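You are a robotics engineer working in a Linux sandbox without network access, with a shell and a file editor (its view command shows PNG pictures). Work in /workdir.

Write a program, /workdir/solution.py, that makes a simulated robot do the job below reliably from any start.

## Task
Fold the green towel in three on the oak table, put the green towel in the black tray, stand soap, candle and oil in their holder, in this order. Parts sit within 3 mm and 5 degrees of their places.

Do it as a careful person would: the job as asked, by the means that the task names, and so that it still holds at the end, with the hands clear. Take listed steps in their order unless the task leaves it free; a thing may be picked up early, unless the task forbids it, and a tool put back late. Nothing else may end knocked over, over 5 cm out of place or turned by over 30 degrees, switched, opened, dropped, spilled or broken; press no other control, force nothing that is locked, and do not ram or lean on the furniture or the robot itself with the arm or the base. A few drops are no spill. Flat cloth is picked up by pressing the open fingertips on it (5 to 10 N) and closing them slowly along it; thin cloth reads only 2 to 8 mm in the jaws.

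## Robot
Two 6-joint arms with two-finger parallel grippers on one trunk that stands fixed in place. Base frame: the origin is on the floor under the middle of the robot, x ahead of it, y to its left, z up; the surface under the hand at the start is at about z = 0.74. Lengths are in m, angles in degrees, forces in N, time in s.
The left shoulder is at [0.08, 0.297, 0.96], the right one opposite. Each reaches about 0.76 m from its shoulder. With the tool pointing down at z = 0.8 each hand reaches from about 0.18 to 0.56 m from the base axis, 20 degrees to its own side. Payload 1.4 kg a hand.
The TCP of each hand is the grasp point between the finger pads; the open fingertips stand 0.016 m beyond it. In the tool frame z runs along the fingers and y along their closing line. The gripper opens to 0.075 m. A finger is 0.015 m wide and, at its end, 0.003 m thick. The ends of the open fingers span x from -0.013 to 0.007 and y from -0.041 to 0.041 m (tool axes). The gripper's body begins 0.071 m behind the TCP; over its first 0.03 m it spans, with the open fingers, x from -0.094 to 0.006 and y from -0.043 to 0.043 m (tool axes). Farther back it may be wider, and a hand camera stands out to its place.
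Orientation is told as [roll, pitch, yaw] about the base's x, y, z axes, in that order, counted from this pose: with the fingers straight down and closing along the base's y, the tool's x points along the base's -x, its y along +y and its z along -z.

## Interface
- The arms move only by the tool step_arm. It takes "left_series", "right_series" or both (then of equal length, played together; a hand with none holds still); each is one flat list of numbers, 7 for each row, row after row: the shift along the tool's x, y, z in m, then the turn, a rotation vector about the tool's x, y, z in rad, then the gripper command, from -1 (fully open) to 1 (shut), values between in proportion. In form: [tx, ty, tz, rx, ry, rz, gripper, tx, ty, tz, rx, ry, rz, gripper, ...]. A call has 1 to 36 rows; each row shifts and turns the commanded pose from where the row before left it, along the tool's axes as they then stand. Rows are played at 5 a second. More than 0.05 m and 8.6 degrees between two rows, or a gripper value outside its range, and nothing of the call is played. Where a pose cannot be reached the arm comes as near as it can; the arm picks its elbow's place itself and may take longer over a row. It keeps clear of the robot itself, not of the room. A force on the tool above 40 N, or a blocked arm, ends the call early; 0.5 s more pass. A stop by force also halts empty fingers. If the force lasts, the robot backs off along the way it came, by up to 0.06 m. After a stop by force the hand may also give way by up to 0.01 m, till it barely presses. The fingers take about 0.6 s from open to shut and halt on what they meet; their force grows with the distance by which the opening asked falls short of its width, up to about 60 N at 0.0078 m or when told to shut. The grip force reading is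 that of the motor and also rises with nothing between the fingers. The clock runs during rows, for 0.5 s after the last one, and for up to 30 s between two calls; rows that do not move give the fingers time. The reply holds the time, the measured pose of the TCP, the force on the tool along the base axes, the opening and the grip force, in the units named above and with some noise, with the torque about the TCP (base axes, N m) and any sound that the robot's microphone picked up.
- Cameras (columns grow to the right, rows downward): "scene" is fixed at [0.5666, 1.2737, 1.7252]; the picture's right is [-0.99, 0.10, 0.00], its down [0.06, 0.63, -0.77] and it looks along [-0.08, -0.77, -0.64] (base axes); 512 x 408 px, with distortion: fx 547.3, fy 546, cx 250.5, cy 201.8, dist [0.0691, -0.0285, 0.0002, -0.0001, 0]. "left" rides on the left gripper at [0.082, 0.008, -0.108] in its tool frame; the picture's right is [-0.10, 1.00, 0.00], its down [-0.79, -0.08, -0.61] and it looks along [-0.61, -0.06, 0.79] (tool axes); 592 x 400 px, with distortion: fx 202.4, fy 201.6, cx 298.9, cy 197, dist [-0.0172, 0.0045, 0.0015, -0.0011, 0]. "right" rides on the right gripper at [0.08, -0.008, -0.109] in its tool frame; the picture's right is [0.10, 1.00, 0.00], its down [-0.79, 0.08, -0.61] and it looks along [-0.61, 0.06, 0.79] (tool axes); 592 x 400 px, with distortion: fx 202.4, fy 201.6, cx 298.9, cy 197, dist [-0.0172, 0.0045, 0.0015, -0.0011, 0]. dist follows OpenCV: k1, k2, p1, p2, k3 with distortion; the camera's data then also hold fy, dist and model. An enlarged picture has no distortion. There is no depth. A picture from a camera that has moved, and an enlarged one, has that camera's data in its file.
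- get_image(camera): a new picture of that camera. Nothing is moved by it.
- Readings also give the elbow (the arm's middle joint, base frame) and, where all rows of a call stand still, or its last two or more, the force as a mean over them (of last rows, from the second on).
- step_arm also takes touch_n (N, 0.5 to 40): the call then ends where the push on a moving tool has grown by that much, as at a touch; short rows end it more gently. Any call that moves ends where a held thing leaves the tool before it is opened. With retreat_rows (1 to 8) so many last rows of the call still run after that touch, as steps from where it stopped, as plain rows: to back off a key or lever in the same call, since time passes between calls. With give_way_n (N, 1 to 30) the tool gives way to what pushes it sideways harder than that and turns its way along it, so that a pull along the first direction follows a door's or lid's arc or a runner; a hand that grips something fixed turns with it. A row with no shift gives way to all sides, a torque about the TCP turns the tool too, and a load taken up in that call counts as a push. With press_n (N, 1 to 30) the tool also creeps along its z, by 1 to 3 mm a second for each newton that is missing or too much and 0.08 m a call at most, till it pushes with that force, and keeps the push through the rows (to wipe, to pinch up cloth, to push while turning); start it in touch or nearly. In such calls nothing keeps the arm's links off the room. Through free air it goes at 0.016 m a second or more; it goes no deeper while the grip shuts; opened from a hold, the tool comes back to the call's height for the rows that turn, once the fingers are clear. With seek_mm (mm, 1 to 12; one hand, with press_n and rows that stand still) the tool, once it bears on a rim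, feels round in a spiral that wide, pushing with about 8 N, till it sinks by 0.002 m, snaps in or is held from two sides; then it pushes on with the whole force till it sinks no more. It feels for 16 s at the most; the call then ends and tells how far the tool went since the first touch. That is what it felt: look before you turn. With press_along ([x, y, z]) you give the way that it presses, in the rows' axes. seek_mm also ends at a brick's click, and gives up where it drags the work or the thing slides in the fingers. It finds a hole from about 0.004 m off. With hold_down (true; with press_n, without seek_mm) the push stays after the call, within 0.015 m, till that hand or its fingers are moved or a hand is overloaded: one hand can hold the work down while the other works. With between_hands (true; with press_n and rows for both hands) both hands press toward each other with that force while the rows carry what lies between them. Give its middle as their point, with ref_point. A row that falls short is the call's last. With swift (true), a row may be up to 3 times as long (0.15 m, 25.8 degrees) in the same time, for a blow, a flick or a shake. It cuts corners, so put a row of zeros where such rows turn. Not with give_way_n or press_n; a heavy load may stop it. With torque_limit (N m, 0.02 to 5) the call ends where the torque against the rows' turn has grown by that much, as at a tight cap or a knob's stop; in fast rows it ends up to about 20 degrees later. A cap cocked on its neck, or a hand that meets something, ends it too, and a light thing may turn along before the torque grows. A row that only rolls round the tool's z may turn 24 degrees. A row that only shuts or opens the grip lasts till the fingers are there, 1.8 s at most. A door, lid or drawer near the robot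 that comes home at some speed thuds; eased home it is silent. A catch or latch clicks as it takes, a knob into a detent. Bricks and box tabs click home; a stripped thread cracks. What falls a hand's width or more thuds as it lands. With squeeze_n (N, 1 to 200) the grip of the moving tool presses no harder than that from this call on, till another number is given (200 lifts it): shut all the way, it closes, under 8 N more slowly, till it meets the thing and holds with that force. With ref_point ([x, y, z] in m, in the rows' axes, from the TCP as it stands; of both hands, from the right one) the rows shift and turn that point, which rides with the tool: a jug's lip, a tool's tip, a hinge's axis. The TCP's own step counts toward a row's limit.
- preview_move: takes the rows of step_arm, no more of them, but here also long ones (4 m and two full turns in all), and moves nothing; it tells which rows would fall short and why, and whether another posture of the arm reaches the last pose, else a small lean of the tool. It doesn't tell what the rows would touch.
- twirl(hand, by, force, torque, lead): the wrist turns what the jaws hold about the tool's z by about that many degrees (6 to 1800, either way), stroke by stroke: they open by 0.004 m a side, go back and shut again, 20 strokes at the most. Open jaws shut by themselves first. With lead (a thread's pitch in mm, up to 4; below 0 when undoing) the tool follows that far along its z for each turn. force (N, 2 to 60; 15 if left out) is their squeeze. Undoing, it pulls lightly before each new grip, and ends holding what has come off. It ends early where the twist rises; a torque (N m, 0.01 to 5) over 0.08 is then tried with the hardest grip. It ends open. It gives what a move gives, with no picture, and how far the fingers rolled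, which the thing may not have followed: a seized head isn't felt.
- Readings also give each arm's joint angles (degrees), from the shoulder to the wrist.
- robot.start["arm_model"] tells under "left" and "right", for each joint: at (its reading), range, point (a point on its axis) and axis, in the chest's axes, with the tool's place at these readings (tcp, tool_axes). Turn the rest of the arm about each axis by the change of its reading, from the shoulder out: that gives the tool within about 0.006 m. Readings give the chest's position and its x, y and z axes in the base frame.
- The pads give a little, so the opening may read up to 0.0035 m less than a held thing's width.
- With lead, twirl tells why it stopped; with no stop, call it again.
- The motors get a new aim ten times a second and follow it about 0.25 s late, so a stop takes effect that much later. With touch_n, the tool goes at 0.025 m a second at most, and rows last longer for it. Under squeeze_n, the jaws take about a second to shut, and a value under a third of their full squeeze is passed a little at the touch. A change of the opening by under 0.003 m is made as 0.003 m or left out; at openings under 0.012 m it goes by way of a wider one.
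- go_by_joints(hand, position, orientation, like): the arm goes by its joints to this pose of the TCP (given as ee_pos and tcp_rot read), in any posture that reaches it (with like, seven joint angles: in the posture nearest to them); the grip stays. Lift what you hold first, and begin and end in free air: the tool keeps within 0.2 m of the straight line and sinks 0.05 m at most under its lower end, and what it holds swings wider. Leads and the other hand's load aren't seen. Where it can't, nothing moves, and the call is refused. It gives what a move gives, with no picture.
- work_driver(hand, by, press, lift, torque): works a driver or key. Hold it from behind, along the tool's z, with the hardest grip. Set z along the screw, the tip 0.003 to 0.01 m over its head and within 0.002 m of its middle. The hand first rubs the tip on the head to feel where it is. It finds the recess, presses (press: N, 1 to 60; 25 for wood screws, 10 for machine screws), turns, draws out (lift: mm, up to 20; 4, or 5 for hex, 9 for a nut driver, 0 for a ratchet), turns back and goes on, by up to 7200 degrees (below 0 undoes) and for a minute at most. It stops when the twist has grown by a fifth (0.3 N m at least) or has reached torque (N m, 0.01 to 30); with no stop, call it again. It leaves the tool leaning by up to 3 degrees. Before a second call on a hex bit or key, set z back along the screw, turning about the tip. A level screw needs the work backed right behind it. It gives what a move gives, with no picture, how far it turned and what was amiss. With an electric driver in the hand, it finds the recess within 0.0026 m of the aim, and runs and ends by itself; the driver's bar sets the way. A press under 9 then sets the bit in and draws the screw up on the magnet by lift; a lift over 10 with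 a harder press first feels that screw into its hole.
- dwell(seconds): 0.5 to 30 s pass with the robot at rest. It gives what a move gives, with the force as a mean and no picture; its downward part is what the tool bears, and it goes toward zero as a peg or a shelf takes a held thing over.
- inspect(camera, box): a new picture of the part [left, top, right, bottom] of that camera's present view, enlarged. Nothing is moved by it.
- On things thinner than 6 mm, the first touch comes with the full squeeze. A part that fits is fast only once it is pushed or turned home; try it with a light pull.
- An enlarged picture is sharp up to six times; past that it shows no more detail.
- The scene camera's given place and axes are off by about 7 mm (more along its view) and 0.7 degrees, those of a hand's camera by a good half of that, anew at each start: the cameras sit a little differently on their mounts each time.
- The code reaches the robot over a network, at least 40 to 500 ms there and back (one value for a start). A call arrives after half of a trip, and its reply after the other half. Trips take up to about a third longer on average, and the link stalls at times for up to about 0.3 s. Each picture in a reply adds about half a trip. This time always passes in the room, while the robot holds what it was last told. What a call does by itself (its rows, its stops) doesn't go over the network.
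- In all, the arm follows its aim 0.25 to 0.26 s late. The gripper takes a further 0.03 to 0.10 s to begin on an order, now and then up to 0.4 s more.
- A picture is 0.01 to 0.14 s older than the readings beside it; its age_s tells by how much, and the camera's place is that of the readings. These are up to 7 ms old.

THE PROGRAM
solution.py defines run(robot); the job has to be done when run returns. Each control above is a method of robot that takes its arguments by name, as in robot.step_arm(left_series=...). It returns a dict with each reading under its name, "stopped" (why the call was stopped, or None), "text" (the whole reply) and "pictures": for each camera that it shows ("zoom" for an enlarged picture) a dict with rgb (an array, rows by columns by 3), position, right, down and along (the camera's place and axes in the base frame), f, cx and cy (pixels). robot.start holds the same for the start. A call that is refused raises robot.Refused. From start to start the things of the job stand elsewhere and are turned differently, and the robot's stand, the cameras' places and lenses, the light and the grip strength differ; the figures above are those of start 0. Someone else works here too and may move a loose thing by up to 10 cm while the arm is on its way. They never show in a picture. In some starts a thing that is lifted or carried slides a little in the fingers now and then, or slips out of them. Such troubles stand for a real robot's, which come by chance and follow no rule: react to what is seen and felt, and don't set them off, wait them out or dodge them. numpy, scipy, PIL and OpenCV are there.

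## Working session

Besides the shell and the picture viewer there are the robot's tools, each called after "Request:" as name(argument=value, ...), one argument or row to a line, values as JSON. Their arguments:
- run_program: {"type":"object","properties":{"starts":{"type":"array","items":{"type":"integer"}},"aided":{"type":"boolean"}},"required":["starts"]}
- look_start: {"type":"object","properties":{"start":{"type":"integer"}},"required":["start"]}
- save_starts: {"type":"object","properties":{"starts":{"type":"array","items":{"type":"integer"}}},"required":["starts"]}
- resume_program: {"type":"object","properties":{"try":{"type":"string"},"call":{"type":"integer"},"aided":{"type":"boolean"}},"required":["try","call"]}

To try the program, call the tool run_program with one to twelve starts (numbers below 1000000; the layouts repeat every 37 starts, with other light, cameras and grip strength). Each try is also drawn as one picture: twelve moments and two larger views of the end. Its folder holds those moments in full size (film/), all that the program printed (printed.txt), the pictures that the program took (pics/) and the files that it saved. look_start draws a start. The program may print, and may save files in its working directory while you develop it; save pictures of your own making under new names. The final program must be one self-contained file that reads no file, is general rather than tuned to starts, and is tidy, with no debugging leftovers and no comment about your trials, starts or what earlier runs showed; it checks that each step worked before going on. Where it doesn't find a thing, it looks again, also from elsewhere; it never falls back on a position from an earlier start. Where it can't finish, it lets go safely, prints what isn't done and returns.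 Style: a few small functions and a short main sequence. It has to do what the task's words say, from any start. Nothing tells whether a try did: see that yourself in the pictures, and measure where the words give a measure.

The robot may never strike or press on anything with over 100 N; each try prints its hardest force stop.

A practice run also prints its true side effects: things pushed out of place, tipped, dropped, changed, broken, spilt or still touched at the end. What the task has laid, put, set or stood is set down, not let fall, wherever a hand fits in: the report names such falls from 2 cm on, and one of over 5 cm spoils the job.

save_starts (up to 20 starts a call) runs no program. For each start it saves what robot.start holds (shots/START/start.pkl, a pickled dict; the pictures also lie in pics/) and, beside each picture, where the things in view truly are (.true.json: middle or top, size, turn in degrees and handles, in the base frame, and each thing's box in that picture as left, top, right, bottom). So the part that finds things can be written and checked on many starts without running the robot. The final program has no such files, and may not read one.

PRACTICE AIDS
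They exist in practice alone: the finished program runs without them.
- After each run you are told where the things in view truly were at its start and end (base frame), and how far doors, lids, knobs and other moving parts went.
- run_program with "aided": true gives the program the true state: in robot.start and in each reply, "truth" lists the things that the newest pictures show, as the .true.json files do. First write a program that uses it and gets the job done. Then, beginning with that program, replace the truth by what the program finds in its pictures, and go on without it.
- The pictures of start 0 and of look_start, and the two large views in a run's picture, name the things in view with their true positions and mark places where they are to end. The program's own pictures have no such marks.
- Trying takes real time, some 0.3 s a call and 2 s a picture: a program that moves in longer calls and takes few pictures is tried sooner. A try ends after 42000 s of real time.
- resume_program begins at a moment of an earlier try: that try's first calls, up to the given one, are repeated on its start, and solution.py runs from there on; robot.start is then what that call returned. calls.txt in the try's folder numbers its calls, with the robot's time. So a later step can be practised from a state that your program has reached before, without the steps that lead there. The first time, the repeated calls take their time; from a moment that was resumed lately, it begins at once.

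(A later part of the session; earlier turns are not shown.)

```bash
cd /workdir; cat dev/p2_things.py dev/p3_calib.py dev/p4_cell.py dev/p6_lane.py
```

```text
# ---------------------------------------------------------------- rigid things

HOLDER_SIZE, PLATE = (0.128, 0.109), 0.015
ITEMS = ("soap", "candle", "oil")
SEATS = {"soap": (0.0, 0.0354), "candle": (-0.0282, -0.0208), "oil": (0.033, -0.0206)}
RIMS = [along_loop(rectangle((0.0655, 0.0235), PLATE + 0.011, SEATS["soap"]), 0.005)[0],
        ring(0.0257, PLATE + 0.011, SEATS["candle"]), ring(0.019, PLATE + 0.014, SEATS["oil"])]


class Thing:
    """A rigid thing: the corners of its convex shape, and the pose of the middle of its foot."""

    def __init__(self, name, shape, size):
        self.name, self.shape, self.size = name, np.vstack(shape), size
        self.T = None

    @property
    def middle(self):
        return apply(self.T, self.size[2] / 2 * UP)

    @property
    def points(self):
        return apply(self.T, self.shape)

    @cached_property
    def own_skin(self):
        loop = self.shape[cv2.convexHull(self.shape[:, :2].astype(np.float32), returnPoints=False)[:, 0]] * [1, 1, 0]
        points = along_loop(loop, 0.008)[0]
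        walls = [points + z * UP for z in np.arange(self.size[2], 0, -0.015)]
        return np.vstack(walls if self.name == "tray" else walls + [points / 2 + self.size[2] * UP])

    @property
    def skin(self):
        """Points all over its surface."""
        return apply(self.T, self.own_skin)

    def outline(self, view, T=None):
        """The corners of the shape that form its outline in a view."""
        pixels = view.pixels(apply(self.T if T is None else T, self.shape)).astype(np.float32)
        return self.shape[cv2.convexHull(pixels, returnPoints=False)[:, 0]]

    def blot(self, view, T=None):
        """Centre and area of its outline in a view."""
        return hull_middle(view.pixels(apply(self.T if T is None else T, self.shape)))


def rounded(size, radius, z):
    corners = ring(radius, z, count=20) @ turn(np.pi / 20 * UP).T
    return corners + np.sign(corners) * [size[0] / 2 - radius, size[1] / 2 - radius, 0]


def box(size, edge):
    inner = np.array(size[:2]) - 2 * edge
    return [rectangle(inner, 0), rectangle(inner, size[2])] + [
        rectangle(inner + grown, z) for z in (edge, size[2] - edge) for grown in ((2 * edge, 0), (0, 2 * edge))]


def new_things():
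    return {thing.name: thing for thing in (
        Thing("table", [rectangle(TABLE_SIZE)], TABLE_SIZE + (0.0,)),
        Thing("tray", [rounded(TRAY_SIZE, 0.012, z) for z in (0.002, 0.018)], TRAY_SIZE + (0.022,)),
        Thing("holder", [rectangle(HOLDER_SIZE, PLATE)], HOLDER_SIZE + (0.03,)),
        Thing("soap", box((0.0595, 0.0178, 0.06), 0.002), (0.06, 0.018, 0.06)),
        Thing("candle", [ring(0.0227, 0.001), ring(0.0227, 0.053), ring(0.021, 0.055)], (0.046, 0.046, 0.055)),
        Thing("oil", [ring(0.0165, 0), ring(0.0165, 0.058), ring(0.011, 0.084)], (0.033, 0.033, 0.084)))}


def edge_matches(thing, view, reach):
    """Points on the part of a thing's outline that shows, and the picture's edge near each: pixel, normal, strength."""
    points, ways = along_loop(thing.outline(view), max(thing.size) / 25)
    pixels = view.pixels(apply(thing.T, points))
    ahead = view.pixels(apply(thing.T, points + 1e-3 * ways)) - pixels
    normals = np.column_stack([ahead[:, 1], -ahead[:, 0]]) / (np.linalg.norm(ahead, axis=1, keepdims=True) + 1e-9)
    span = np.clip(reach * view.scale(thing.middle), 2, 60)
    offsets = np.arange(-span - 1, span + 1.01, 0.5)
    lines = pixels[:, None] + offsets[:, None] * normals[:, None]
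    values = np.where(view.shows(lines, 1), sample(view.contrast(thing.name), lines), np.nan)
    drop = np.nan_to_num(values[:, :-4] - values[:, 4:])
    best = np.argmax(drop * (1 - 0.5 * (offsets[2:-2] / span) ** 2), axis=1)
    peak = np.maximum(drop, 0) ** 2 * (np.abs(np.arange(drop.shape[1]) - best[:, None]) <= 3)
    found = pixels + normals * ((peak @ offsets[2:-2]) / (peak.sum(1) + 1e-12))[:, None]
    strength, shown = np.clip(drop[np.arange(len(best)), best] / 0.06, 0, 1), np.isfinite(values).all(1)
    return points[shown], found[shown], normals[shown], strength[shown]


def refine(thing, view, reaches, leeway=(0.05, 0.05, 0, 0, 0, 0.5), frame=None):
    """Fit a thing's pose to a view's edges, within a leeway in some frame; returns how much of its outline matches."""
    frame = pose(thing.middle) if frame is None else frame
    scale, start, x = view.scale(thing.middle), inverse(frame) @ thing.T, np.zeros(6)
    for reach in reaches:
        points, found, normals, strength = edge_matches(thing, view, reach)

        def gaps(x):
            pixels = view.pixels(apply(frame @ motion(x * leeway) @ start, points))
            return ((pixels - found) * normals).sum(1) / max(reach * scale / 4, 0.5)

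        x = optimize.least_squares(lambda x: np.r_[gaps(x) * strength, x], x, loss="cauchy", max_nfev=12).x
        thing.T = frame @ motion(x * leeway) @ start
    return float(((np.abs(gaps(x)) < 2) * strength).sum() / max(len(points), 15))


def best_rectangle(view, thing, filling, yaws, step, allowed=None):
    """Score and pose of the rectangle with the clearest edges, among those that a mask fills well."""
    image, best = view.contrast(thing.name), (-np.inf, None)
    a, b = (round(side / 2 / step) for side in thing.size[:2])
    for yaw in yaws:
        grid = plan_grid(upright([0.5, -0.1, TABLE + thing.shape[:, 2].max()], yaw), 0.8 + a * step, step)
        pixels = view.pixels(grid)
        values = np.where(view.shows(pixels), sample(image, pixels), np.nan)
        score = cv2.blur(sample(filling, pixels), (2 * a + 1, 2 * b + 1))
        for axis, half, length in ((1, a, (1, 2 * b + 1)), (0, b, (2 * a + 1, 1))):
            rise = np.nan_to_num(np.roll(values, -1, axis) - np.roll(values, 1, axis))
            rise = cv2.blur(np.clip(rise / 0.12, -1, 1), length)
            score += (np.roll(rise, half, axis) - np.roll(rise, -half, axis)) / 4
        if allowed is not None:
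            score[~allowed(grid)] = -np.inf
        cell = np.unravel_index(np.argmax(score), score.shape)
        best = max(best, (score[cell], upright(at(grid[cell], TABLE), yaw)), key=lambda entry: entry[0])
    return best


def brass_share(view, T):
    """How well the parts of the holder that differ from its stone agree with its rims in this pose."""
    walls = np.zeros(view.size[::-1], np.uint8)
    for rim, share in product(RIMS, np.linspace(0, 1, 8)):
        loop = view.pixels(apply(T, rim - share * (rim[0, 2] - PLATE) * UP))
        cv2.polylines(walls, [loop.round().astype(np.int32)], True, 1, max(1, round(0.002 * view.scale(T[:3, 3]))))
    plate = view.cover(apply(T, rectangle(np.array(HOLDER_SIZE) - 0.01, PLATE))) & ~view.hidden
    if not walls[plate].any():
        return 0.0
    colour = view.hsv[1][plate]
    return float(np.nan_to_num(np.corrcoef(walls[plate], np.abs(colour - np.median(colour)))[0, 1]))


def overlap(a, b):
    return (a & b).sum() / max((a | b).sum(), 1)


def spot_item(item, view, table):
    """Set an item's pose from the best patch of its colour on the table; returns whether there is one."""
    mask = view.mask(item.name) & ~view.hidden
    for pixels in blobs(mask, 4):
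        middle = view.on_plane(pixels.mean(0), TABLE + item.size[2] / 2)
        area = len(pixels) / view.scale(middle) ** 2
        if outside(table.T, TABLE_SIZE, middle) < 0 and (0.00003 if item.name == "oil" else 0.0005) < area < 0.008:
            item.T = max((upright(at(middle, TABLE), yaw) for yaw in rad(range(0, 180 if item.name == "soap" else 1, 10))),
                         key=lambda T: overlap(view.cover(apply(T, item.shape)), mask))
            return True
    return False


def resting_poses(item):
    """The poses in which an item may stand or lie about where it is."""
    middle, (_, thickness, height) = item.middle, item.size
    standing = [upright(at(middle, TABLE), yaw) for yaw in rad(range(0, 180 if item.name == "soap" else 1, 30))]
    on_side = pose([0, height / 2, thickness / 2], turn([np.pi / 2, 0, 0]))
    return standing + [upright(at(middle, TABLE), yaw) @ on_side for yaw in rad(range(0, 360, 30))]


def spot_flat(thing, view, table):
    """Set the pose of the tray or the holder from its rectangle on the table; returns whether it shows."""
    colour, step = {"tray": ("black", 0.01), "holder": ("stone", 0.005)}[thing.name]
    score, T = best_rectangle(view, thing, view.mask(colour) * 0.6, rad(np.arange(-90, 90, 6)), step,
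                              lambda grid: outside(table.T, TABLE_SIZE, grid) < -0.04)
    if score > 0.55:
        thing.T = T
    return score > 0.55


def sharpen(thing, view):
    """Fit a thing that is roughly known to a close view; returns the share of its outline that matches."""
    if thing.name == "tray":
        return refine(thing, view, (0.04, 0.02, 0.012))
    if thing.name in ITEMS:
        return refine(thing, view, (0.03, 0.015, 0.007, 0.003))
    start, tries = thing.T, []
    for quarter in range(4):
        thing.T = start @ upright(0, quarter * np.pi / 2)
        tries.append((refine(thing, view, (0.015, 0.007, 0.004)), thing.T))
    share, thing.T = max(tries, key=lambda entry: 0.3 * entry[0] + brass_share(view, entry[1]))
    return share


# ---------------------------------------------------------------- calibration

FINGERTIPS = np.array([[0.004, -0.0397, TIP], [0.004, 0.0397, TIP]])


def colour_blot(thing, view):
    """Middle of the patch of a thing's colour near where it is expected, if that shows whole; else None."""
    expected, area = thing.blot(view)
    spoilt = ndimage.binary_dilation(view.hidden, border_value=1)
    for pixels in blobs(view.mask(thing.name), max(0.5 * area, 25)):
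        middle, size = hull_middle(pixels)
        if norm(middle - expected) < 0.05 * view.scale(thing.middle) + 0.12 * view.f[0] and 0.6 < size / area < 1.4:
            return None if spoilt[tuple(pixels.astype(int).T[::-1])].any() else middle
    return None


def adjust(views, things, errors_in, trust=1.0):
    """Fit the calibration of the views' cameras and the things' places so that errors_in(view) gets small."""
    sources = list(dict.fromkeys(view.source for view in views))
    places = [thing.T for thing in things]
    leeway = np.concatenate([source.leeway for source in sources] + [[0.03, 0.03, 0.2]] * len(things))

    def errors(x, chosen=views):
        values = x * leeway
        for source in sources:
            source.errors, values = np.split(values, [len(source.leeway)])
        for thing, T, (dx, dy, yaw) in zip(things, places, values.reshape(-1, 3)):
            thing.T = T @ upright([dx, dy, 0], yaw)
        for view in chosen:
            view.T = view.source.camera_pose(view)
        return np.concatenate([errors_in(view) for view in chosen])

    x = np.concatenate([source.errors / source.leeway for source in sources] + [np.zeros(3 * len(things))])
    for softness in (8, 3, 1, 1):
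        now = errors(x)
        slopes = np.column_stack([(errors(x + 0.01 * step) - now) / 0.01 for step in np.eye(len(x))])
        change = np.zeros(len(x))
        for _ in range(6):
            weighed = trust * slopes.T / (1 + ((now + slopes @ change) / softness) ** 2)
            change = np.linalg.solve(weighed @ slopes + np.eye(len(x)), -weighed @ now - x)
        x += change
    return errors(x)


def fingertip_pixels(views):
    """Where the two open fingertips show in a hand's camera: the ends of what stays dark in all its views."""
    found = []
    for expected in views[0].pixels(apply(views[0].hand, FINGERTIPS)):
        window = expected + np.stack(np.meshgrid(*[np.arange(-16, 16.1, 0.25)] * 2), -1)
        light = np.percentile([sample(view.rgb[..., 0], window) for view in views], 80, axis=0)
        finger = blobs(light <= np.percentile(light, [5, 70]).mean(), 1)[0]
        found.append(expected - 16 + finger[finger[:, 1] < finger[:, 1].min() + 6].mean(0) / 4)
    return np.array(found)


def calibrate(views, things):
    """Calibrate arms and cameras from views of resting things: by patches of colour first, then by edges."""
    marks = [things[name] for name in ("soap", "candle")]
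    blots = {view: [(thing, colour_blot(thing, view)) for thing in marks] for view in views}
    tours = {view.source: [v for v in views if v.source is view.source] for view in views if isinstance(view.source, Arm)}
    tips = {tour[0]: fingertip_pixels(tour) for tour in tours.values()}

    def tip_errors(view):
        return (view.pixels(apply(view.source.hand_pose(view), FINGERTIPS)) - tips[view]).ravel() if view in tips else []

    def blot_errors(view):
        return np.r_[tip_errors(view), np.ravel([(thing.blot(view)[0] - middle) / (0.003 * view.f[0])
                                                 for thing, middle in blots[view] if middle is not None])]

    def edge_errors(view):
        return np.concatenate([np.tile(tip_errors(view), 10)] + [
            ((view.pixels(apply(thing.T, points)) - found) * normals).sum(1)[strength > 0.9]
            / (0.002 * view.f[0] + 0.1 * reach * view.scale(thing.middle))
            for thing, points, found, normals, strength in matches[view]])

    flat = {things[name]: views[0].pixels(things[name].T[:3, 3]) for name in ("tray", "holder")}
    adjust(views, marks, blot_errors)
    for thing, pixel in flat.items():
        thing.T = pose(views[0].on_plane(pixel), thing.T[:3, :3])
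        marks.append(thing)
    for reach in (0.03, 0.012, 0.005):
        matches = {view: [(thing, *edge_matches(thing, view, reach)) for thing in marks] for view in views}
        errors = adjust(views, marks, edge_errors, trust=0.1)
    return float(np.median(np.abs(errors)))


def in_clear_view(arm, T, points):
    """Which points the hand's camera would see beyond the fingers in a tool pose."""
    local = apply(inverse(T @ arm.mount), points)
    x, y = (local[:, :2] / np.maximum(local[:, 2:], 1e-3)).T
    return (np.abs(x) < 1.25) & (y > -0.85) & (y < -0.2 + 0.45 * np.maximum(np.abs(x) - 0.3, 0))


def looking_at(point, place, yaw):
    """The tool pose at a place from which the hand's camera has a point in its clear view."""
    axes = tool(yaw)
    for _ in range(3):
        now, wanted = axes @ unit([-0.2, 0, 1]), unit(point - place - axes @ CAMERA_PLACE)
        axes = turn(np.cross(now, wanted)) @ axes
    return pose(place, axes)


def roomy(arm, T, table):
    """Whether a hand that looks about in this pose keeps well away from all things, the robot and the wall."""
    hand = arm.balls(T)[10:]
    return (arm.reaches(T) and (hand[:, 2] - hand[:, 3]).min() > 0.87 and arm.side * T[1, 3] > -0.15
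            and apply(inverse(table.T), hand[:, :3])[:, 0].max() < 0.26)


def tour_poses(arm, things, count=10):
    """Widely differing poses over the table from which the hand's camera sees many of the marks."""
    random, choices = np.random.default_rng(0), []
    marks = np.array([things[name].middle for name in ("soap", "candle", "holder", "tray")])
    for _ in range(2500):
        place = random.uniform([0.22, -0.15, 0.91], [0.62, 0.5, 1.12]) * [1, arm.side, 1]
        T = looking_at(random.dirichlet([0.7] * 4) @ marks, place, arm.bearing(place) + random.uniform(-1.9, 1.9))
        seen = in_clear_view(arm, T, marks)
        if T[2, 2] < -0.4 and seen[:2].any() and roomy(arm, T, things["table"]):
            choices.append((min(seen.sum(), 3), joints_for(arm.shoulder, T)[0]))
    if len(choices) < count:
        raise Failed(f"the {arm.name} hand's camera cannot see enough of the things")
    choices = [q for _, q in sorted(choices, key=lambda entry: -entry[0])[:max(100, len(choices) // 2)]]
    scaled = np.array(choices) * [1.5, 1, 1, 1, 1.5, 0.7]
    chosen, order = [0], [joints_for(arm.shoulder, arm.T)[0]]
    while len(chosen) < count:
        chosen.append(int(np.linalg.norm(scaled[:, None] - scaled[chosen], axis=-1).min(1).argmax()))
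    while chosen:
        order.append(choices[chosen.pop(int(np.argmin([np.abs(choices[i] - order[-1]).max() for i in chosen])))])
    return [pose_for(arm.shoulder, q) for q in order[1:]]


# ---------------------------------------------------------------- the work place

CLEAR = TABLE + 0.13


class Cell:
    """The robot and what it knows of the things on the table."""

    def __init__(self, robot):
        self.robot = robot
        self.left, self.right = self.arms = Arm(robot, "left"), Arm(robot, "right")
        self.left.other, self.right.other = self.right, self.left
        self.scene = SceneCamera(robot)
        self.things, self.lane, self.heap, self.seated = new_things(), None, np.zeros((0, 3)), {}
        self.folded, self.holder_home = False, None
        self.items = [self.things[name] for name in ITEMS]
        self.table, self.tray, self.holder = (self.things[name] for name in ("table", "tray", "holder"))

    def obstacles(self, *left_out):
        return np.vstack([thing.skin for thing in self.things.values() if thing not in left_out + (self.table,)])


def way_to(arm, T):
    """Poses that lead up from the table, across above all things, and down to a pose."""
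    start = arm.raised(arm.T, CLEAR)
    return [start] + [arm.eased(arm.raised(station, CLEAR)) for station in arm.arc(arm.raised(T, CLEAR), start)] + [T]


def travel(goals, rest=0):
    move({arm: way_to(arm, T) for arm, T in goals.items()}, step=0.045, rest=rest)


def park(*arms):
    """Take arms out of the way, first apart if they stand close together."""
    if len(arms) == 2 and gap_between({arm: arm.T for arm in arms}) < 0.03:
        move({arm: [shifted(arm.T, [0, 0.035 * arm.side, 0.005])] for arm in arms})
    goals = {arm: arm.parked() for arm in arms if norm(arm.T[:3, 3] - arm.parked()[:3, 3]) > 0.03}
    if goals:
        travel(goals)


def look_down(arm, point, height=0.32):
    """Take a hand over a point of the table, or as near to that as it can, and look at the point."""
    toward = arm.bearing(point)
    for back, aside, lower in sorted(product(np.arange(-0.1, 0.4, 0.03), np.arange(0, 0.2, 0.03), (0, 0.04, 0.08, 0.12)), key=norm):
        place = at(point, TABLE + height - lower) - back * heading(toward) + [0, aside * arm.side, 0]
        T = looking_at(at(point, TABLE), place, toward)
        if arm.allows(T) and all(arm.allows(U, -20, 0.035) for U in arm.arc(T)[-5:]):
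            travel({arm: T}, rest=1)
            return arm.look()
    raise Failed(f"the {arm.name} hand cannot look at the towel")


def surroundings(thing, border):
    return (thing.points[:, None] + ring(border, 0, count=8)).reshape(-1, 3)


def spot(cell, thing, view):
    return (spot_item if thing.name in ITEMS else spot_flat)(thing, view, cell.table)


def scene_views(cell, view):
    """The scene camera's view and enlarged parts of it that cover the table, each with the whole view."""
    yield view, view
    for y, x in product((0.4, 0.05, -0.35), (-0.17, 0.17)):
        yield cell.scene.zoom(view, apply(cell.table.T, rectangle((0.42, 0.46), 0.03, (x, y)))), view


def hand_views(cell):
    """Views of the table from the hands' cameras, one arm at a time; the other has to be parked."""
    for arm in cell.arms:
        for y, x in product((0.3, 0.0, -0.3), (-0.15, 0.15)):
            target = apply(cell.table.T, [x, y * arm.side, 0])
            place = np.clip(at(target, 1.0) * [1, arm.side, 1], [0.3, -0.1, 0], [0.45, 0.5, 2]) * [1, arm.side, 1]
            T = looking_at(target, place, arm.bearing(place))
            if roomy(arm, T, cell.table):
                travel({arm: T}, rest=1)
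                yield (arm.look(),) * 2
        park(arm)


def find(cell, thing, views):
    """Look for a thing in one view after another; returns a close view of it."""
    for part, whole in views:
        if spot(cell, thing, part):
            close = whole.source.zoom(whole, surroundings(thing, 0.04))
            if sharpen(thing, close) > 0.5:
                return close
    raise Failed(f"the {thing.name} is not to be seen")


def survey(cell, names=("tray", "holder") + ITEMS):
    """Find the table and the named things, with the arms out of the way; returns the views that show them."""
    park(*cell.arms)
    views = [cell.scene.look()]
    cell.table.T = best_rectangle(views[0], cell.table, views[0].mask("wood") * 0.5, rad(np.arange(-60, 61, 2)), 0.012)[1]
    refine(cell.table, views[0], (0.03, 0.015, 0.008))
    for name in names:
        views.append(find(cell, cell.things[name], chain(scene_views(cell, views[0]), hand_views(cell))))
        if views[-1].source is not cell.scene:
            park(*cell.arms)
    return views


def get_bearings(cell):
    """Find all things, and calibrate the arms and cameras on them while none of them moves."""
    marks = [cell.things[name] for name in ("tray", "holder", "soap", "candle")]
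    for _ in range(3):
        views = survey(cell)
        for arm in cell.arms:
            for T in tour_poses(arm, cell.things):
                travel({arm: T}, rest=1)
                views.append(arm.look())
            park(arm)
        misfit = calibrate(views, cell.things)
        before = [mark.middle for mark in marks]
        survey(cell)
        log("misfit", misfit, [round(1000 * norm(mark.middle - place)) for mark, place in zip(marks, before)])
        if misfit < 0.7 and all(norm(mark.middle - place) < 0.012 for mark, place in zip(marks, before)):
            return
        for camera in (*cell.arms, cell.scene):
            camera.errors = 0 * camera.errors
    raise Failed("the cameras could not be calibrated")


# ---------------------------------------------------------------- where to fold

def patch(lane, near, far, right=-WIDTH / 2, left=WIDTH / 2):
    """Pose and size of a rectangle in a lane."""
    return lane @ pose([(near + far) / 2, (left + right) / 2, 0]), (far - near, left - right)


def side_lean(arm, frame):
    """How far a hand leans to its own side when both hold an edge: the more, the farther it has to reach across."""
    return rad(np.interp(arm.side * apply(inverse(frame), arm.shoulder)[1], (0.34, 0.54), (8, 32)))


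def in_the_way(cell, lane, points):
    return outside(*patch(lane, -0.15, 0.34, -0.5, WIDTH / 2 + 0.09 + 0.15 * side_lean(cell.left, lane)), points) < 0


def lane_cost(cell, lane):
    """How poorly a lane suits: for want of room or reach, or for the items that stand in it."""
    place, size = patch(lane, -0.04, 0.28)
    corners = apply(place, rectangle(size))
    rim = -outside(cell.table.T, TABLE_SIZE, corners).max()
    if rim < 0.02 or corners[:, 0].min() < 0.255:
        return np.inf
    room = [outside(place, size, thing.skin).min() for thing in (cell.tray, cell.holder)]
    reach = max(norm((apply(lane, [0.15, arm.side * 0.125, 0]) - arm.shoulder)[:2]) for arm in cell.arms)
    items, yaw = in_the_way(cell, lane, [cell.things[name].middle for name in ITEMS]).sum(), azimuth(lane[:3, 0])
    wants = [0.06 - rim, 0.29 - corners[:, 0].min(), 0.04 - room[0], 0.06 - room[1], reach - 0.48, reach - 0.57]
    return (np.maximum(wants, 0) / 0.02) ** 2 @ [1.5, 0.7, 2, 1.5, 0.2, 3] + 0.5 * items + 4 * abs(yaw) + 12 * yaw ** 2


def choose_lane(cell):
    """Where to fold: the middle of the near side of the folded towel, with x pointing away from the robot."""
    lanes = [upright([x, y, TABLE], rad(yaw)) for x, y, yaw in product(
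        np.arange(0.28, 0.46, 0.01), np.arange(-0.33, 0.25, 0.01), range(-25, 26, 5))]
    return min(lanes, key=lambda lane: lane_cost(cell, lane))
```

```bash
cd /workdir; cat dev/p8_items.py; cat dev/t25.py
```

```text
# ---------------------------------------------------------------- handling the items

GRIP_HEIGHT = {"soap": 0.042, "candle": 0.04, "oil": 0.044}
RING_WIDTH = {"candle": 0.053, "oil": 0.04}
LIFT, SQUEEZE = 0.07, 30
Hold = namedtuple("Hold", "cost T width")
Transfer = namedtuple("Transfer", "cost arm pick place")


def strain(arm, T, opening, obstacles):
    """How awkward a pose is for picking or placing; infinite if it is out of reach or too near to something."""
    if abs(T[2, 1]) > 0.1 or T[2, 2] > -0.4 or not (arm.reaches(T, 7) and arm.reaches(shifted(T, LIFT * UP), 5)):
        return np.inf
    gap = min(clearance(T, opening, obstacles), lowest_point(T) - TABLE + 0.003)
    if gap < 0.004:
        return np.inf
    q, slack = joints_for(arm.shoulder, T)
    return 3 * (1 + T[2, 2]) + max(0, 1 - gap / 0.015) + max(0, 1 - slack / 25) + 0.05 * abs(q[5])


def blocks_view(T, point, obstacles):
    """Whether something stands between a hand's camera and a point."""
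    sight = np.linspace(point, apply(T, CAMERA_PLACE), 12)[3:]
    return distance.cdist(sight, obstacles).min() < 0.012


def best_holds(cell, arm, item, T, spare):
    """For each kind of grip, the least awkward hold on an item in some pose, with the jaws so much wider than it."""
    holds, obstacles = {}, cell.obstacles(item)
    obstacles = obstacles[np.argsort(np.linalg.norm(obstacles - T[:3, 3], axis=1))[:700]]
    for yaw, tilt in product(range(0, 360, 90 if item.name == "soap" else 15), range(-60, 66, 5)):
        grip = pose(GRIP_HEIGHT[item.name] * UP, tool(rad(yaw), rad(tilt))) @ pose(-0.008 * UP * (abs(tilt) > 40))
        width = item.size[1 if yaw % 180 == 0 else 0]
        cost = strain(arm, T @ grip, min(width + spare, WIDEST), obstacles) + 0.7 * (width > 0.05) - min(tilt, 0) / 30
        if cost < holds.get((tilt, width), [np.inf])[0]:
            cost += 0.4 * blocks_view(T @ grip, T[:3, 3], obstacles)
            holds[tilt, width] = min(holds.get((tilt, width), (np.inf,)), Hold(cost, T @ grip, width), key=lambda hold: hold[0])
    return holds


def best_transfer(cell, item, start, goal):
    """The best way to take an item from one pose to another with one grip; None if there is none."""
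    choices = []
    for arm in cell.arms:
        if max(norm(T[:3, 3] - arm.shoulder) for T in (start, goal)) < 0.8:
            picks, places = best_holds(cell, arm, item, start, 0.025), best_holds(cell, arm, item, goal, 0.012)
            choices += [Transfer(picks[kind].cost + 1.5 * places[kind].cost, arm, picks[kind], places[kind])
                        for kind in picks if kind in places]
    return min(choices, key=lambda transfer: transfer.cost, default=None)


def seat_of(cell, item):
    return cell.holder.T @ pose([*SEATS[item.name], PLATE])


def free_places(cell, item, keep_lane_free):
    """Places on the table with room for an item, the handiest first."""
    places = plan_grid(pose([0.4, 0.2, TABLE]), 0.6, 0.04).reshape(-1, 3)
    room = np.minimum(distance.cdist(places[:, :2], np.vstack([cell.obstacles(item), cell.heap])[:, :2]).min(1),
                      -outside(cell.table.T, TABLE_SIZE, places))
    good = (room > 0.05) & (outside(cell.tray.T, TRAY_SIZE, places) > 0) & ~(keep_lane_free & in_the_way(cell, cell.lane, places))
    reach = np.min([np.linalg.norm((places - arm.shoulder)[:, :2], axis=1) for arm in cell.arms], axis=0)
    cost = np.linalg.norm(places - item.middle, axis=1) + 2 * np.abs(reach - 0.4) - 5 * np.minimum(room, 0.085)
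    return [places[i] for i in np.argsort(cost) if good[i] and 0.2 < reach[i] < 0.6][:25]


def way_aside(cell, item, keep_lane_free):
    """A transfer to a free place on the table, if possible one from which the item can go on to its seat."""
    transfers = []
    for place, yaw in product(free_places(cell, item, keep_lane_free), rad(range(0, 180 if item.name == "soap" else 1, 45))):
        T = upright(place, cell.left.bearing(place) + yaw)
        transfer = best_transfer(cell, item, item.T, T)
        if transfer and best_transfer(cell, item, T, seat_of(cell, item)):
            return transfer
        transfers += [transfer] if transfer else []
        if keep_lane_free and len(transfers) > 11:
            break
    if not transfers or not keep_lane_free:
        raise Failed(f"the {item.name} is out of reach")
    return transfers[0]


def close_view(cell, arm, thing, border=0.03):
    """An enlarged view of a thing from a hand, without the parts that other items hide."""
    view = arm.zoom(arm.look(), surroundings(thing, border))
    for item in cell.items:
        if item is not thing and (thing is cell.holder or norm(item.middle - view.T[:3, 3]) < norm(thing.middle - view.T[:3, 3])):
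            view.hidden |= view.cover(item.points, 0.003 * view.scale(item.middle))
    return view


def grasp(arm, T, width):
    """Go down to a hold and close the jaws on something of a known width."""
    move({arm: [shifted(T, rise * UP) for rise in (0.035, 0.005)]}, step=0.02)
    settle(arm, T, 0.0015)
    if norm((arm.T - T)[:3, 3]) > 0.007:
        raise Failed("the hand does not get down to its hold")
    play({arm: [(arm.read, 0)] * 3}, squeeze_n=SQUEEZE)
    if abs(arm.width - width) > 0.006:
        raise Failed("the fingers close on something else or on nothing")


def pick(cell, item, transfer):
    """Look at an item from just above its hold, and take it; returns its pose in the hand."""
    arm, hold, before = transfer.arm, transfer.pick, item.T
    grip, arm.opening = inverse(before) @ hold.T, WIDEST
    park(arm.other)
    travel({arm: shifted(hold.T, LIFT * UP)}, rest=2)
    view = close_view(cell, arm, item)
    share = sharpen(item, view)
    show_fit(view, [item], 'pick'); log('pick', round(share, 2), (1000 * (item.T - before)[:2, 3]).round(1)); dump(cell, 'pick', view, item) #D
    if share < 0.45 or norm((item.T - before)[:3, 3]) > 0.015:
        raise Failed(f"the {item.name} is not where it was")
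    if item.name != "soap" and item.T[2, 2] > 0.5:
        item.T = pose(item.T[:3, 3], before[:3, :3])
    arm.opening = min(hold.width + 0.025, WIDEST)
    grasp(arm, item.T @ grip, hold.width)
    held = inverse(arm.T) @ item.T
    return shifted(held, [0, -apply(held, GRIP_HEIGHT[item.name] * UP)[1], 0])


def bring(cell, arm, item, held, T):
    """Carry a held item to a pose, low over the table and rising over what is in the way."""
    obstacles = np.vstack([cell.obstacles(item), cell.heap])

    def lifted(U):
        for rise in np.arange(0, 0.2, 0.01):
            V = shifted(U, rise * UP)
            load = apply(V @ held, item.own_skin)
            if (min(load[:, 2].min(), lowest_point(V)) > TABLE + 0.018 and clearance(V, arm.width, obstacles) > 0.012
                    and distance.cdist(load * [1, 1, 0.6], obstacles * [1, 1, 0.6]).min() > 0.018):
                break
        return V

    goal = T @ inverse(held)
    ends = lifted(shifted(arm.T, 0.02 * UP)), lifted(goal)
    stations = [lifted(arm.eased(U)) for U in arm.arc(ends[1], ends[0], 24)]
    heights = ndimage.maximum_filter1d([U[2, 3] for U in [ends[0]] + stations], 3)
    stations = [arm.raised(shifted(U, (z - U[2, 3]) * UP), TABLE) for U, z in zip([ends[0]] + stations, heights)]
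    move({arm: stations + [goal]}, step=0.025, rest=2)
    item.T = arm.T @ held


def has_slid(item, held, before, after):
    """Whether the edges of a held item have shifted between two views from the hand that holds it."""
    where = before.cover(apply(before.hand @ held, item.shape), 2) & ~before.hidden
    old, new = (np.minimum(np.linalg.norm(np.gradient(np.log(cv2.merge(view.smooth) + 0.05), axis=(0, 1)), axis=(0, 3)), 0.12)
                for view in (before, after))
    likeness, shift = max((np.corrcoef(old[where], np.roll(new, rows, 0)[where])[0, 1], rows) for rows in range(-12, 13))
    log('load', round(likeness, 2), shift); shot(np.hstack([img8(v)[100:320, 220:380] for v in (before, after)]), 'held') #D
    return likeness < 0.3 or abs(shift) > 2


def look_at_holder(cell, arm):
    before = cell.holder.T
    view = close_view(cell, arm, cell.holder, 0.02)
    share = refine(cell.holder, view, (0.014, 0.007, 0.004, 0.002), (0.004, 0.004, 0.002, 0, 0, 0.03))
    show_fit(view, [cell.holder], 'seat'); log('holder', round(share, 2), (1000 * (cell.holder.T - before)[:3, 3]).round(1), 'true', true_error(cell, cell.holder)); dump(cell, 'seat', view, cell.holder) #D
    if share < 0.4 + 15 * norm((cell.holder.T - before)[:2, 3]):
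        cell.holder.T = before
        raise Failed("the holder is not where it was")


def likeliest_offset(misses):
    """Where the seat most likely is, given the offsets at which an item has landed on its rim."""
    spots = plan_grid(pose(0), 0.008, 0.0005).reshape(-1, 3)
    chance = np.exp(-(spots ** 2).sum(1) / 0.004 ** 2)
    for miss in misses:
        chance *= 1 - 0.9 * np.exp(-((spots - at(miss, 0)) ** 2).sum(1) / 0.0016 ** 2)
    return spots[np.argmax(chance)]


def tap(arm, T):
    """Press a held item down toward a pose, with a wiggle if it catches halfway; returns where it ends, from that pose."""
    press([arm], 4, [0] * 15)
    if 0.003 < (arm.T - T)[2, 3] < 0.007:
        press([arm], 6, [0] * 12, wiggle=0.002)
        log('wiggled') #D
    return (arm.T - T)[:3, 3]


def feel_in(cell, arm, item, T):
    """Lower a held item into a pose; where it lands on the rim, lift it and try a little to the side."""
    aim, drift, ends = np.zeros(3), np.zeros(3), []
    for _ in range(20):
        settle(arm, shifted(T, at(aim - drift, 0.019)), 0.0007)
        above = (arm.T - T)[:3, 3]
        ends.append(tap(arm, T))
        if len(ends) > 2: arm.look() #D
        log('tap', (1000 * above).round(1), (1000 * ends[-1]).round(1), true_in_holder(cell, item)[1:] if len(ends) > 2 else '') #D
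        floor = max(0.0035, max(end[2] for end in ends) - 0.0085)
        if ends[-1][2] < floor:
            return
        aim = next((end for end in ends[-3:] if end[2] < floor), likeliest_offset(ends))
        drift += (ends[-1] - above - drift) / min(len(ends) + 0.3, 3)
        move({arm: [shifted(arm.T, 0.016 * UP)]}, step=0.01)
    raise Failed("the item does not go into its seat")


def release(arm):
    set_jaws([arm], min(arm.width + 0.012, WIDEST), 3, squeeze_n=200)
    move({arm: [shifted(arm.T, 0.02 * UP), arm.raised(shifted(arm.T, LIFT * UP), TABLE)]}, step=0.02)


def set_on_table(cell, arm, item, held, T):
    bring(cell, arm, item, held, shifted(T, 0.02 * UP))
    press([arm], 3, [0] * 22)
    item.T = pose(at(apply(arm.T, held[:3, 3]), T[2, 3]), T[:3, :3])
    release(arm)


def set_aside(cell, item, keep_lane_free):
    transfer = way_aside(cell, item, keep_lane_free)
    goal = transfer.place.T @ inverse(transfer.pick.T) @ item.T
    log('ASIDE', item.name, transfer.arm.name, item.T[:2, 3], goal[:2, 3], 'tilt', round(np.degrees(np.arccos(-transfer.place.T[2, 2])))) #D
    set_on_table(cell, transfer.arm, item, pick(cell, item, transfer), goal)


def is_seated(cell, arm, item, seat):
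    """Whether a hand's camera sees the part of an item that stands out of its seat."""
    item.T = seat
    view = close_view(cell, arm, item)
    view.hidden |= view.cover(apply(seat, np.minimum(item.shape, [1, 1, 0.014])), 0.005 * view.scale(item.middle))
    share = refine(item, view, (0.012, 0.006, 0.003), (0.004, 0.004, 0, 0, 0, 0.05))
    show_fit(view, [item], 'placed') #D
    off, item.T = norm((item.T - seat)[:3, 3]), seat
    log('SEATED', round(share, 2), round(1000 * off, 1), true_in_holder(cell, item)); dump(cell, 'placed', view, item) #D
    return share > (0.35 if item.name == "oil" else 0.55) and off < 0.009


def stand_in_holder(cell, item):
    """Take an item to its seat, by way of a new grip where one alone does not do."""
    transfer = best_transfer(cell, item, item.T, seat_of(cell, item))
    if transfer is None:
        set_aside(cell, item, False)
        transfer = best_transfer(cell, item, item.T, seat_of(cell, item))
    if transfer is None:
        raise Failed(f"the {item.name} cannot be brought to its seat")
    arm, origin = transfer.arm, item.T
    log('PLAN', item.name, arm.name, 'tilt', round(np.degrees(np.arccos(-transfer.place.T[2, 2]))), transfer.place.width, round(transfer.cost, 2)) #D
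    place = inverse(cell.holder.T) @ transfer.place.T @ inverse(transfer.pick.T) @ item.T
    held, first_view = pick(cell, item, transfer), arm.look()
    try:
        bring(cell, arm, item, held, shifted(cell.holder.T @ place, 0.04 * UP))
        if has_slid(item, held, first_view, arm.look()):
            held = held @ pose(-0.012 * UP)
            raise Failed(f"the {item.name} has slid in the fingers")
        look_at_holder(cell, arm)
        feel_in(cell, arm, item, cell.holder.T @ place @ inverse(held))
    except Failed:
        if abs(arm.width - transfer.pick.width) < 0.006:
            set_on_table(cell, arm, item, held, origin)
        raise
    release(arm)
    if not is_seated(cell, arm, item, cell.holder.T @ place):
        raise Failed(f"the {item.name} does not stand in its seat")
    cell.seated[item] = place


def seating_strain(cell, T):
    """How awkward the worst seat is to fill, with the holder in some pose."""
    poses, costs = {thing: thing.T for thing in cell.things.values()}, []
    cell.holder.T = T
    for item in cell.items:
        item.T = seat_of(cell, item)
        costs.append(min([hold.cost for arm in cell.arms for hold in best_holds(cell, arm, item, item.T, 0.012).values()] + [9]))
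    for thing in poses:
        thing.T = poses[thing]
    return norm(np.square(costs)) ** 0.5


def draw_holder_near(cell):
    """Where its seats are at the very end of the reach, take the holder by a ring and slide it a little nearer."""
    holder = cell.holder
    arm = min(cell.arms, key=lambda arm: norm(holder.middle - arm.shoulder))
    log('STRAIN', round(seating_strain(cell, holder.T), 2)) #D
    if seating_strain(cell, holder.T) < 2.8 or norm((holder.T - cell.holder_home)[:3, 3]) > 0.02:
        return
    nearer = shifted(cell.holder_home, -0.041 * heading(arm.bearing(holder.middle)))
    goal = min((nearer @ upright(0, yaw) for yaw in rad((0, 20, -20))), key=lambda T: seating_strain(cell, T))
    name = min(RING_WIDTH, key=lambda name: norm(apply(holder.T, [*SEATS[name], 0]) - arm.shoulder))
    T = arm.leaning(apply(holder.T, [*SEATS[name], PLATE + 0.008]), slack=10)
    if T is None or any(outside(goal, HOLDER_SIZE, item.middle) < 0.035 for item in cell.items):
        return
    grip, arm.opening = inverse(holder.T) @ T, RING_WIDTH[name] + 0.012
    travel({arm: shifted(T, 0.05 * UP)}, rest=2)
    look_at_holder(cell, arm)
    grasp(arm, holder.T @ grip, RING_WIDTH[name])
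    handshot(arm, 'ring') #D
    move({arm: [pose(at(goal[:3, 3], holder.T[2, 3]), goal[:3, :3]) @ grip]}, step=0.008, rest=2)
    release(arm)
    survey(cell, ["holder"])
    log('DRAWN', (holder.T - goal)[:2, 3], np.degrees(turn_between(goal, holder.T))[2], round(seating_strain(cell, holder.T), 2)) #D


def examine(cell, item):
    """See from close by whether an item stands or has fallen over, and how."""
    arm = min(cell.arms, key=lambda arm: norm(item.middle - arm.shoulder))
    look_down(arm, item.middle, 0.2)
    view, fits = close_view(cell, arm, item, 0.06), []
    for item.T in resting_poses(item):
        fits.append((sharpen(item, view) + 0.1 * item.T[2, 2], item.T))
    item.T = max(fits, key=lambda entry: entry[0])[1]; show_fit(view, [item], 'examine'); log('examine', item.name, sorted(round(f[0], 2) for f in fits)[-4:], item.T[2, 2].round(1), true_error(cell, item)) #D


def find_items(cell, closely):
    """Find the holder and the items that are not in it yet; after trouble, look at those from close by."""
    loose = [item for item in cell.items if item not in cell.seated]
    survey(cell, ["holder"] + [item.name for item in loose])
    log('SURVEY', true_error(cell, cell.holder)) #D
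    for item, place in cell.seated.items():
        item.T = cell.holder.T @ place
    for item in loose if closely else ():
        examine(cell, item)
import os
__name__='x'
exec(open('/workdir/dev/t16.py').read())
W={}
def note(k,v): W[k]=min(W.get(k,(9e9,))[0:2],(round(float(v),3),TAG[0]))
TAG=['']
OV=[]
def log(*a):
    if a and isinstance(a[0],str) and a[0]=='OVER': OV.append([int(v) for v in a[3:]])
corners=show_plan=save_state=handshot=shot=in_lane=log
_wr=Arm.within_range
def wr(s,T):
    U=_wr(s,T); note('clip',-norm((U-T)[:3,3])); note('clipdeg',-np.degrees(norm(turn_between(U,T)))); return U
Arm.within_range=wr
def play(rows,**o):
    for i in range(len(next(iter(rows.values())))):
        for a in rows: a.read,a.opening=rows[a][i]
        P={a:a.T for a in C.arms}; note('gap',gap_between(P))
        if TAG[0]==os.environ.get('TR'): print([(a.tip.round(2).tolist(),round(np.degrees(yaw_of(T))),(-T[:2,2]).round(2).tolist()) for a,T in P.items()],round(gap_between(P),3))
        for a in rows:
            h=a.balls(P[a])[10:]; note('body',(np.linalg.norm(np.maximum(np.abs(h[:,:3])-BODY,0),axis=1)-h[:,3]).min())
            note('low',lowest_point(P[a])-TABLE+0.02);note('obst',clearance(P[a],0.0,OB))
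def holds_cloth(a): return True
def grips(c): return ''
def pinch(poses,o,f=0):
    move({a:[T,shifted(T,0.02*UP)] for a,T in poses.items()}); return True
Arm.look=lambda s:None
def press(*a): pass
survey=lambda c,n:park(*c.arms); tray_has_moved=press
class Plan:
    def __init__(s,c,v,m,h): s.m=m; s.outline=np.array([m])
    def chord(s,*a): return [s.m,s.m]
def stretch(c,most):
    sp=min(most,0.44 if most>0.3 else 0.25); w=c.left.tip-c.right.tip
    if sp>norm(w): move({a:[shifted(a.T,a.side*(sp-norm(w))/2*unit(w))] for a in c.arms})
    return max(sp,norm(w))
for st in map(int,sys.argv[1:]) if sys.argv[1:] else range(37):
    C,tr=true_cell(st); c=C; c.lane=lane=choose_lane(c); W.clear(); L,R=c.arms; out=[]; ax=lane[:3,:3]
    n=0
    for k in ITEMS:
        if in_the_way(c,lane,c.things[k].middle): c.things[k].T=upright([0.4,0.8,TABLE],0); n+=1
    OB=c.obstacles()
    def T(t): TAG[0]=t
    try:
        for a in c.arms: a.read=a.to_read(a.parked())
        goal=heap_place(c); mid=at(tr['green towel']['centre'],TABLE) if isinstance(tr,dict) else at([t for t in tr if t['name']=='green towel'][0]['centre'],TABLE)
        T('slide'); slide(c,mid,goal); park(*c.arms); out.append('d%d'%(100*norm(mid-goal)))
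        def take(arm,p,az,tw,lee):
            P=tip_pose(c,arm,Tip(at(p,0.744),heading(rad(az)),0,0),rad(tw),lee)
            if P is None: raise Failed('pose')
            travel({arm:P}); out.append('t%d'%np.degrees(np.arccos(-P[2,2]))); return yaw_of(P)-rad(az)
        T('c2'); twist=take(R,goal+[0.1,-0.11,0],120,0,90); away=upright(goal+[-0.1,0.08,0],rad(-65))
        T('draw'); carry({R:[R.tip+0.06*UP,*apply(away,DRAW_OUT)]},{R:azimuth(-away[:3,0])+twist}); T('look'); look_down(L,apply(away,[0.1,0.04,0]),0.25)
        T('c1'); tw=take(L,goal+[0.055,0.0,0],[-128,-110][st%2],-45,15); T('flap'); place=lay_flap(c,(tw-rad(45),twist)); let_go(R); T('look2'); look_down(R,place[:3,3],0.22)
        T('c0'); take(R,apply(place,[[-0.03,0.05,0],[0.02,-0.03,0]][st%2]),[-35,-10][st%2],45,30); T('line'); holds=line_up(c); out.append('y%d'%np.degrees(yaw_of(holds[L])))
        T('back'); lead(holds,lane,UP_OPEN); lead(holds,lane,HELD_END_OPEN); let_go(*c.arms); T('standby'); stand_by(c,c.arms,0.12)
        T('third'); holds=peg(c,apply(lane,[[0.137,0.123,0.004],[0.137,-0.123,0.004]]))
        T('up2'); lead(holds,lane,UP_DOUBLED); T('first'); lead(holds,lane,FIRST_LAYER); out.append('p%d'%np.degrees(np.arcsin(L.T[0,2]))); T('upper'); lead(holds,lane@pose([0.03,0,0]),UPPER_LAYERS,lean=30); out.append('p%d'%np.degrees(np.arcsin(L.T[0,2]))); T('go'); let_go(*c.arms); stand_by(c,c.arms,0.11)
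        T('lift'); H=lift_folded(c,lane@upright([0.115,0,0],np.pi/2)); T('tray'); OV.clear(); lay_in_tray(c,H); out.append('%d %s %s'%(np.degrees(H),OV[1],OV[-1]))
    except Failed as e: out.append('FAIL %s %s'%(TAG[0],e))
    print(st,lane[:2,3].round(2),round(np.degrees(azimuth(ax[:,0]))),'n%d'%n,*out,*['%s %s %s'%(k,*v) for k,v in W.items() if v[0]<{'gap':0.006,'clip':-0.004,'clipdeg':-4,'body':-0.005,'obst':0.01,'low':0.015}[k]])
```

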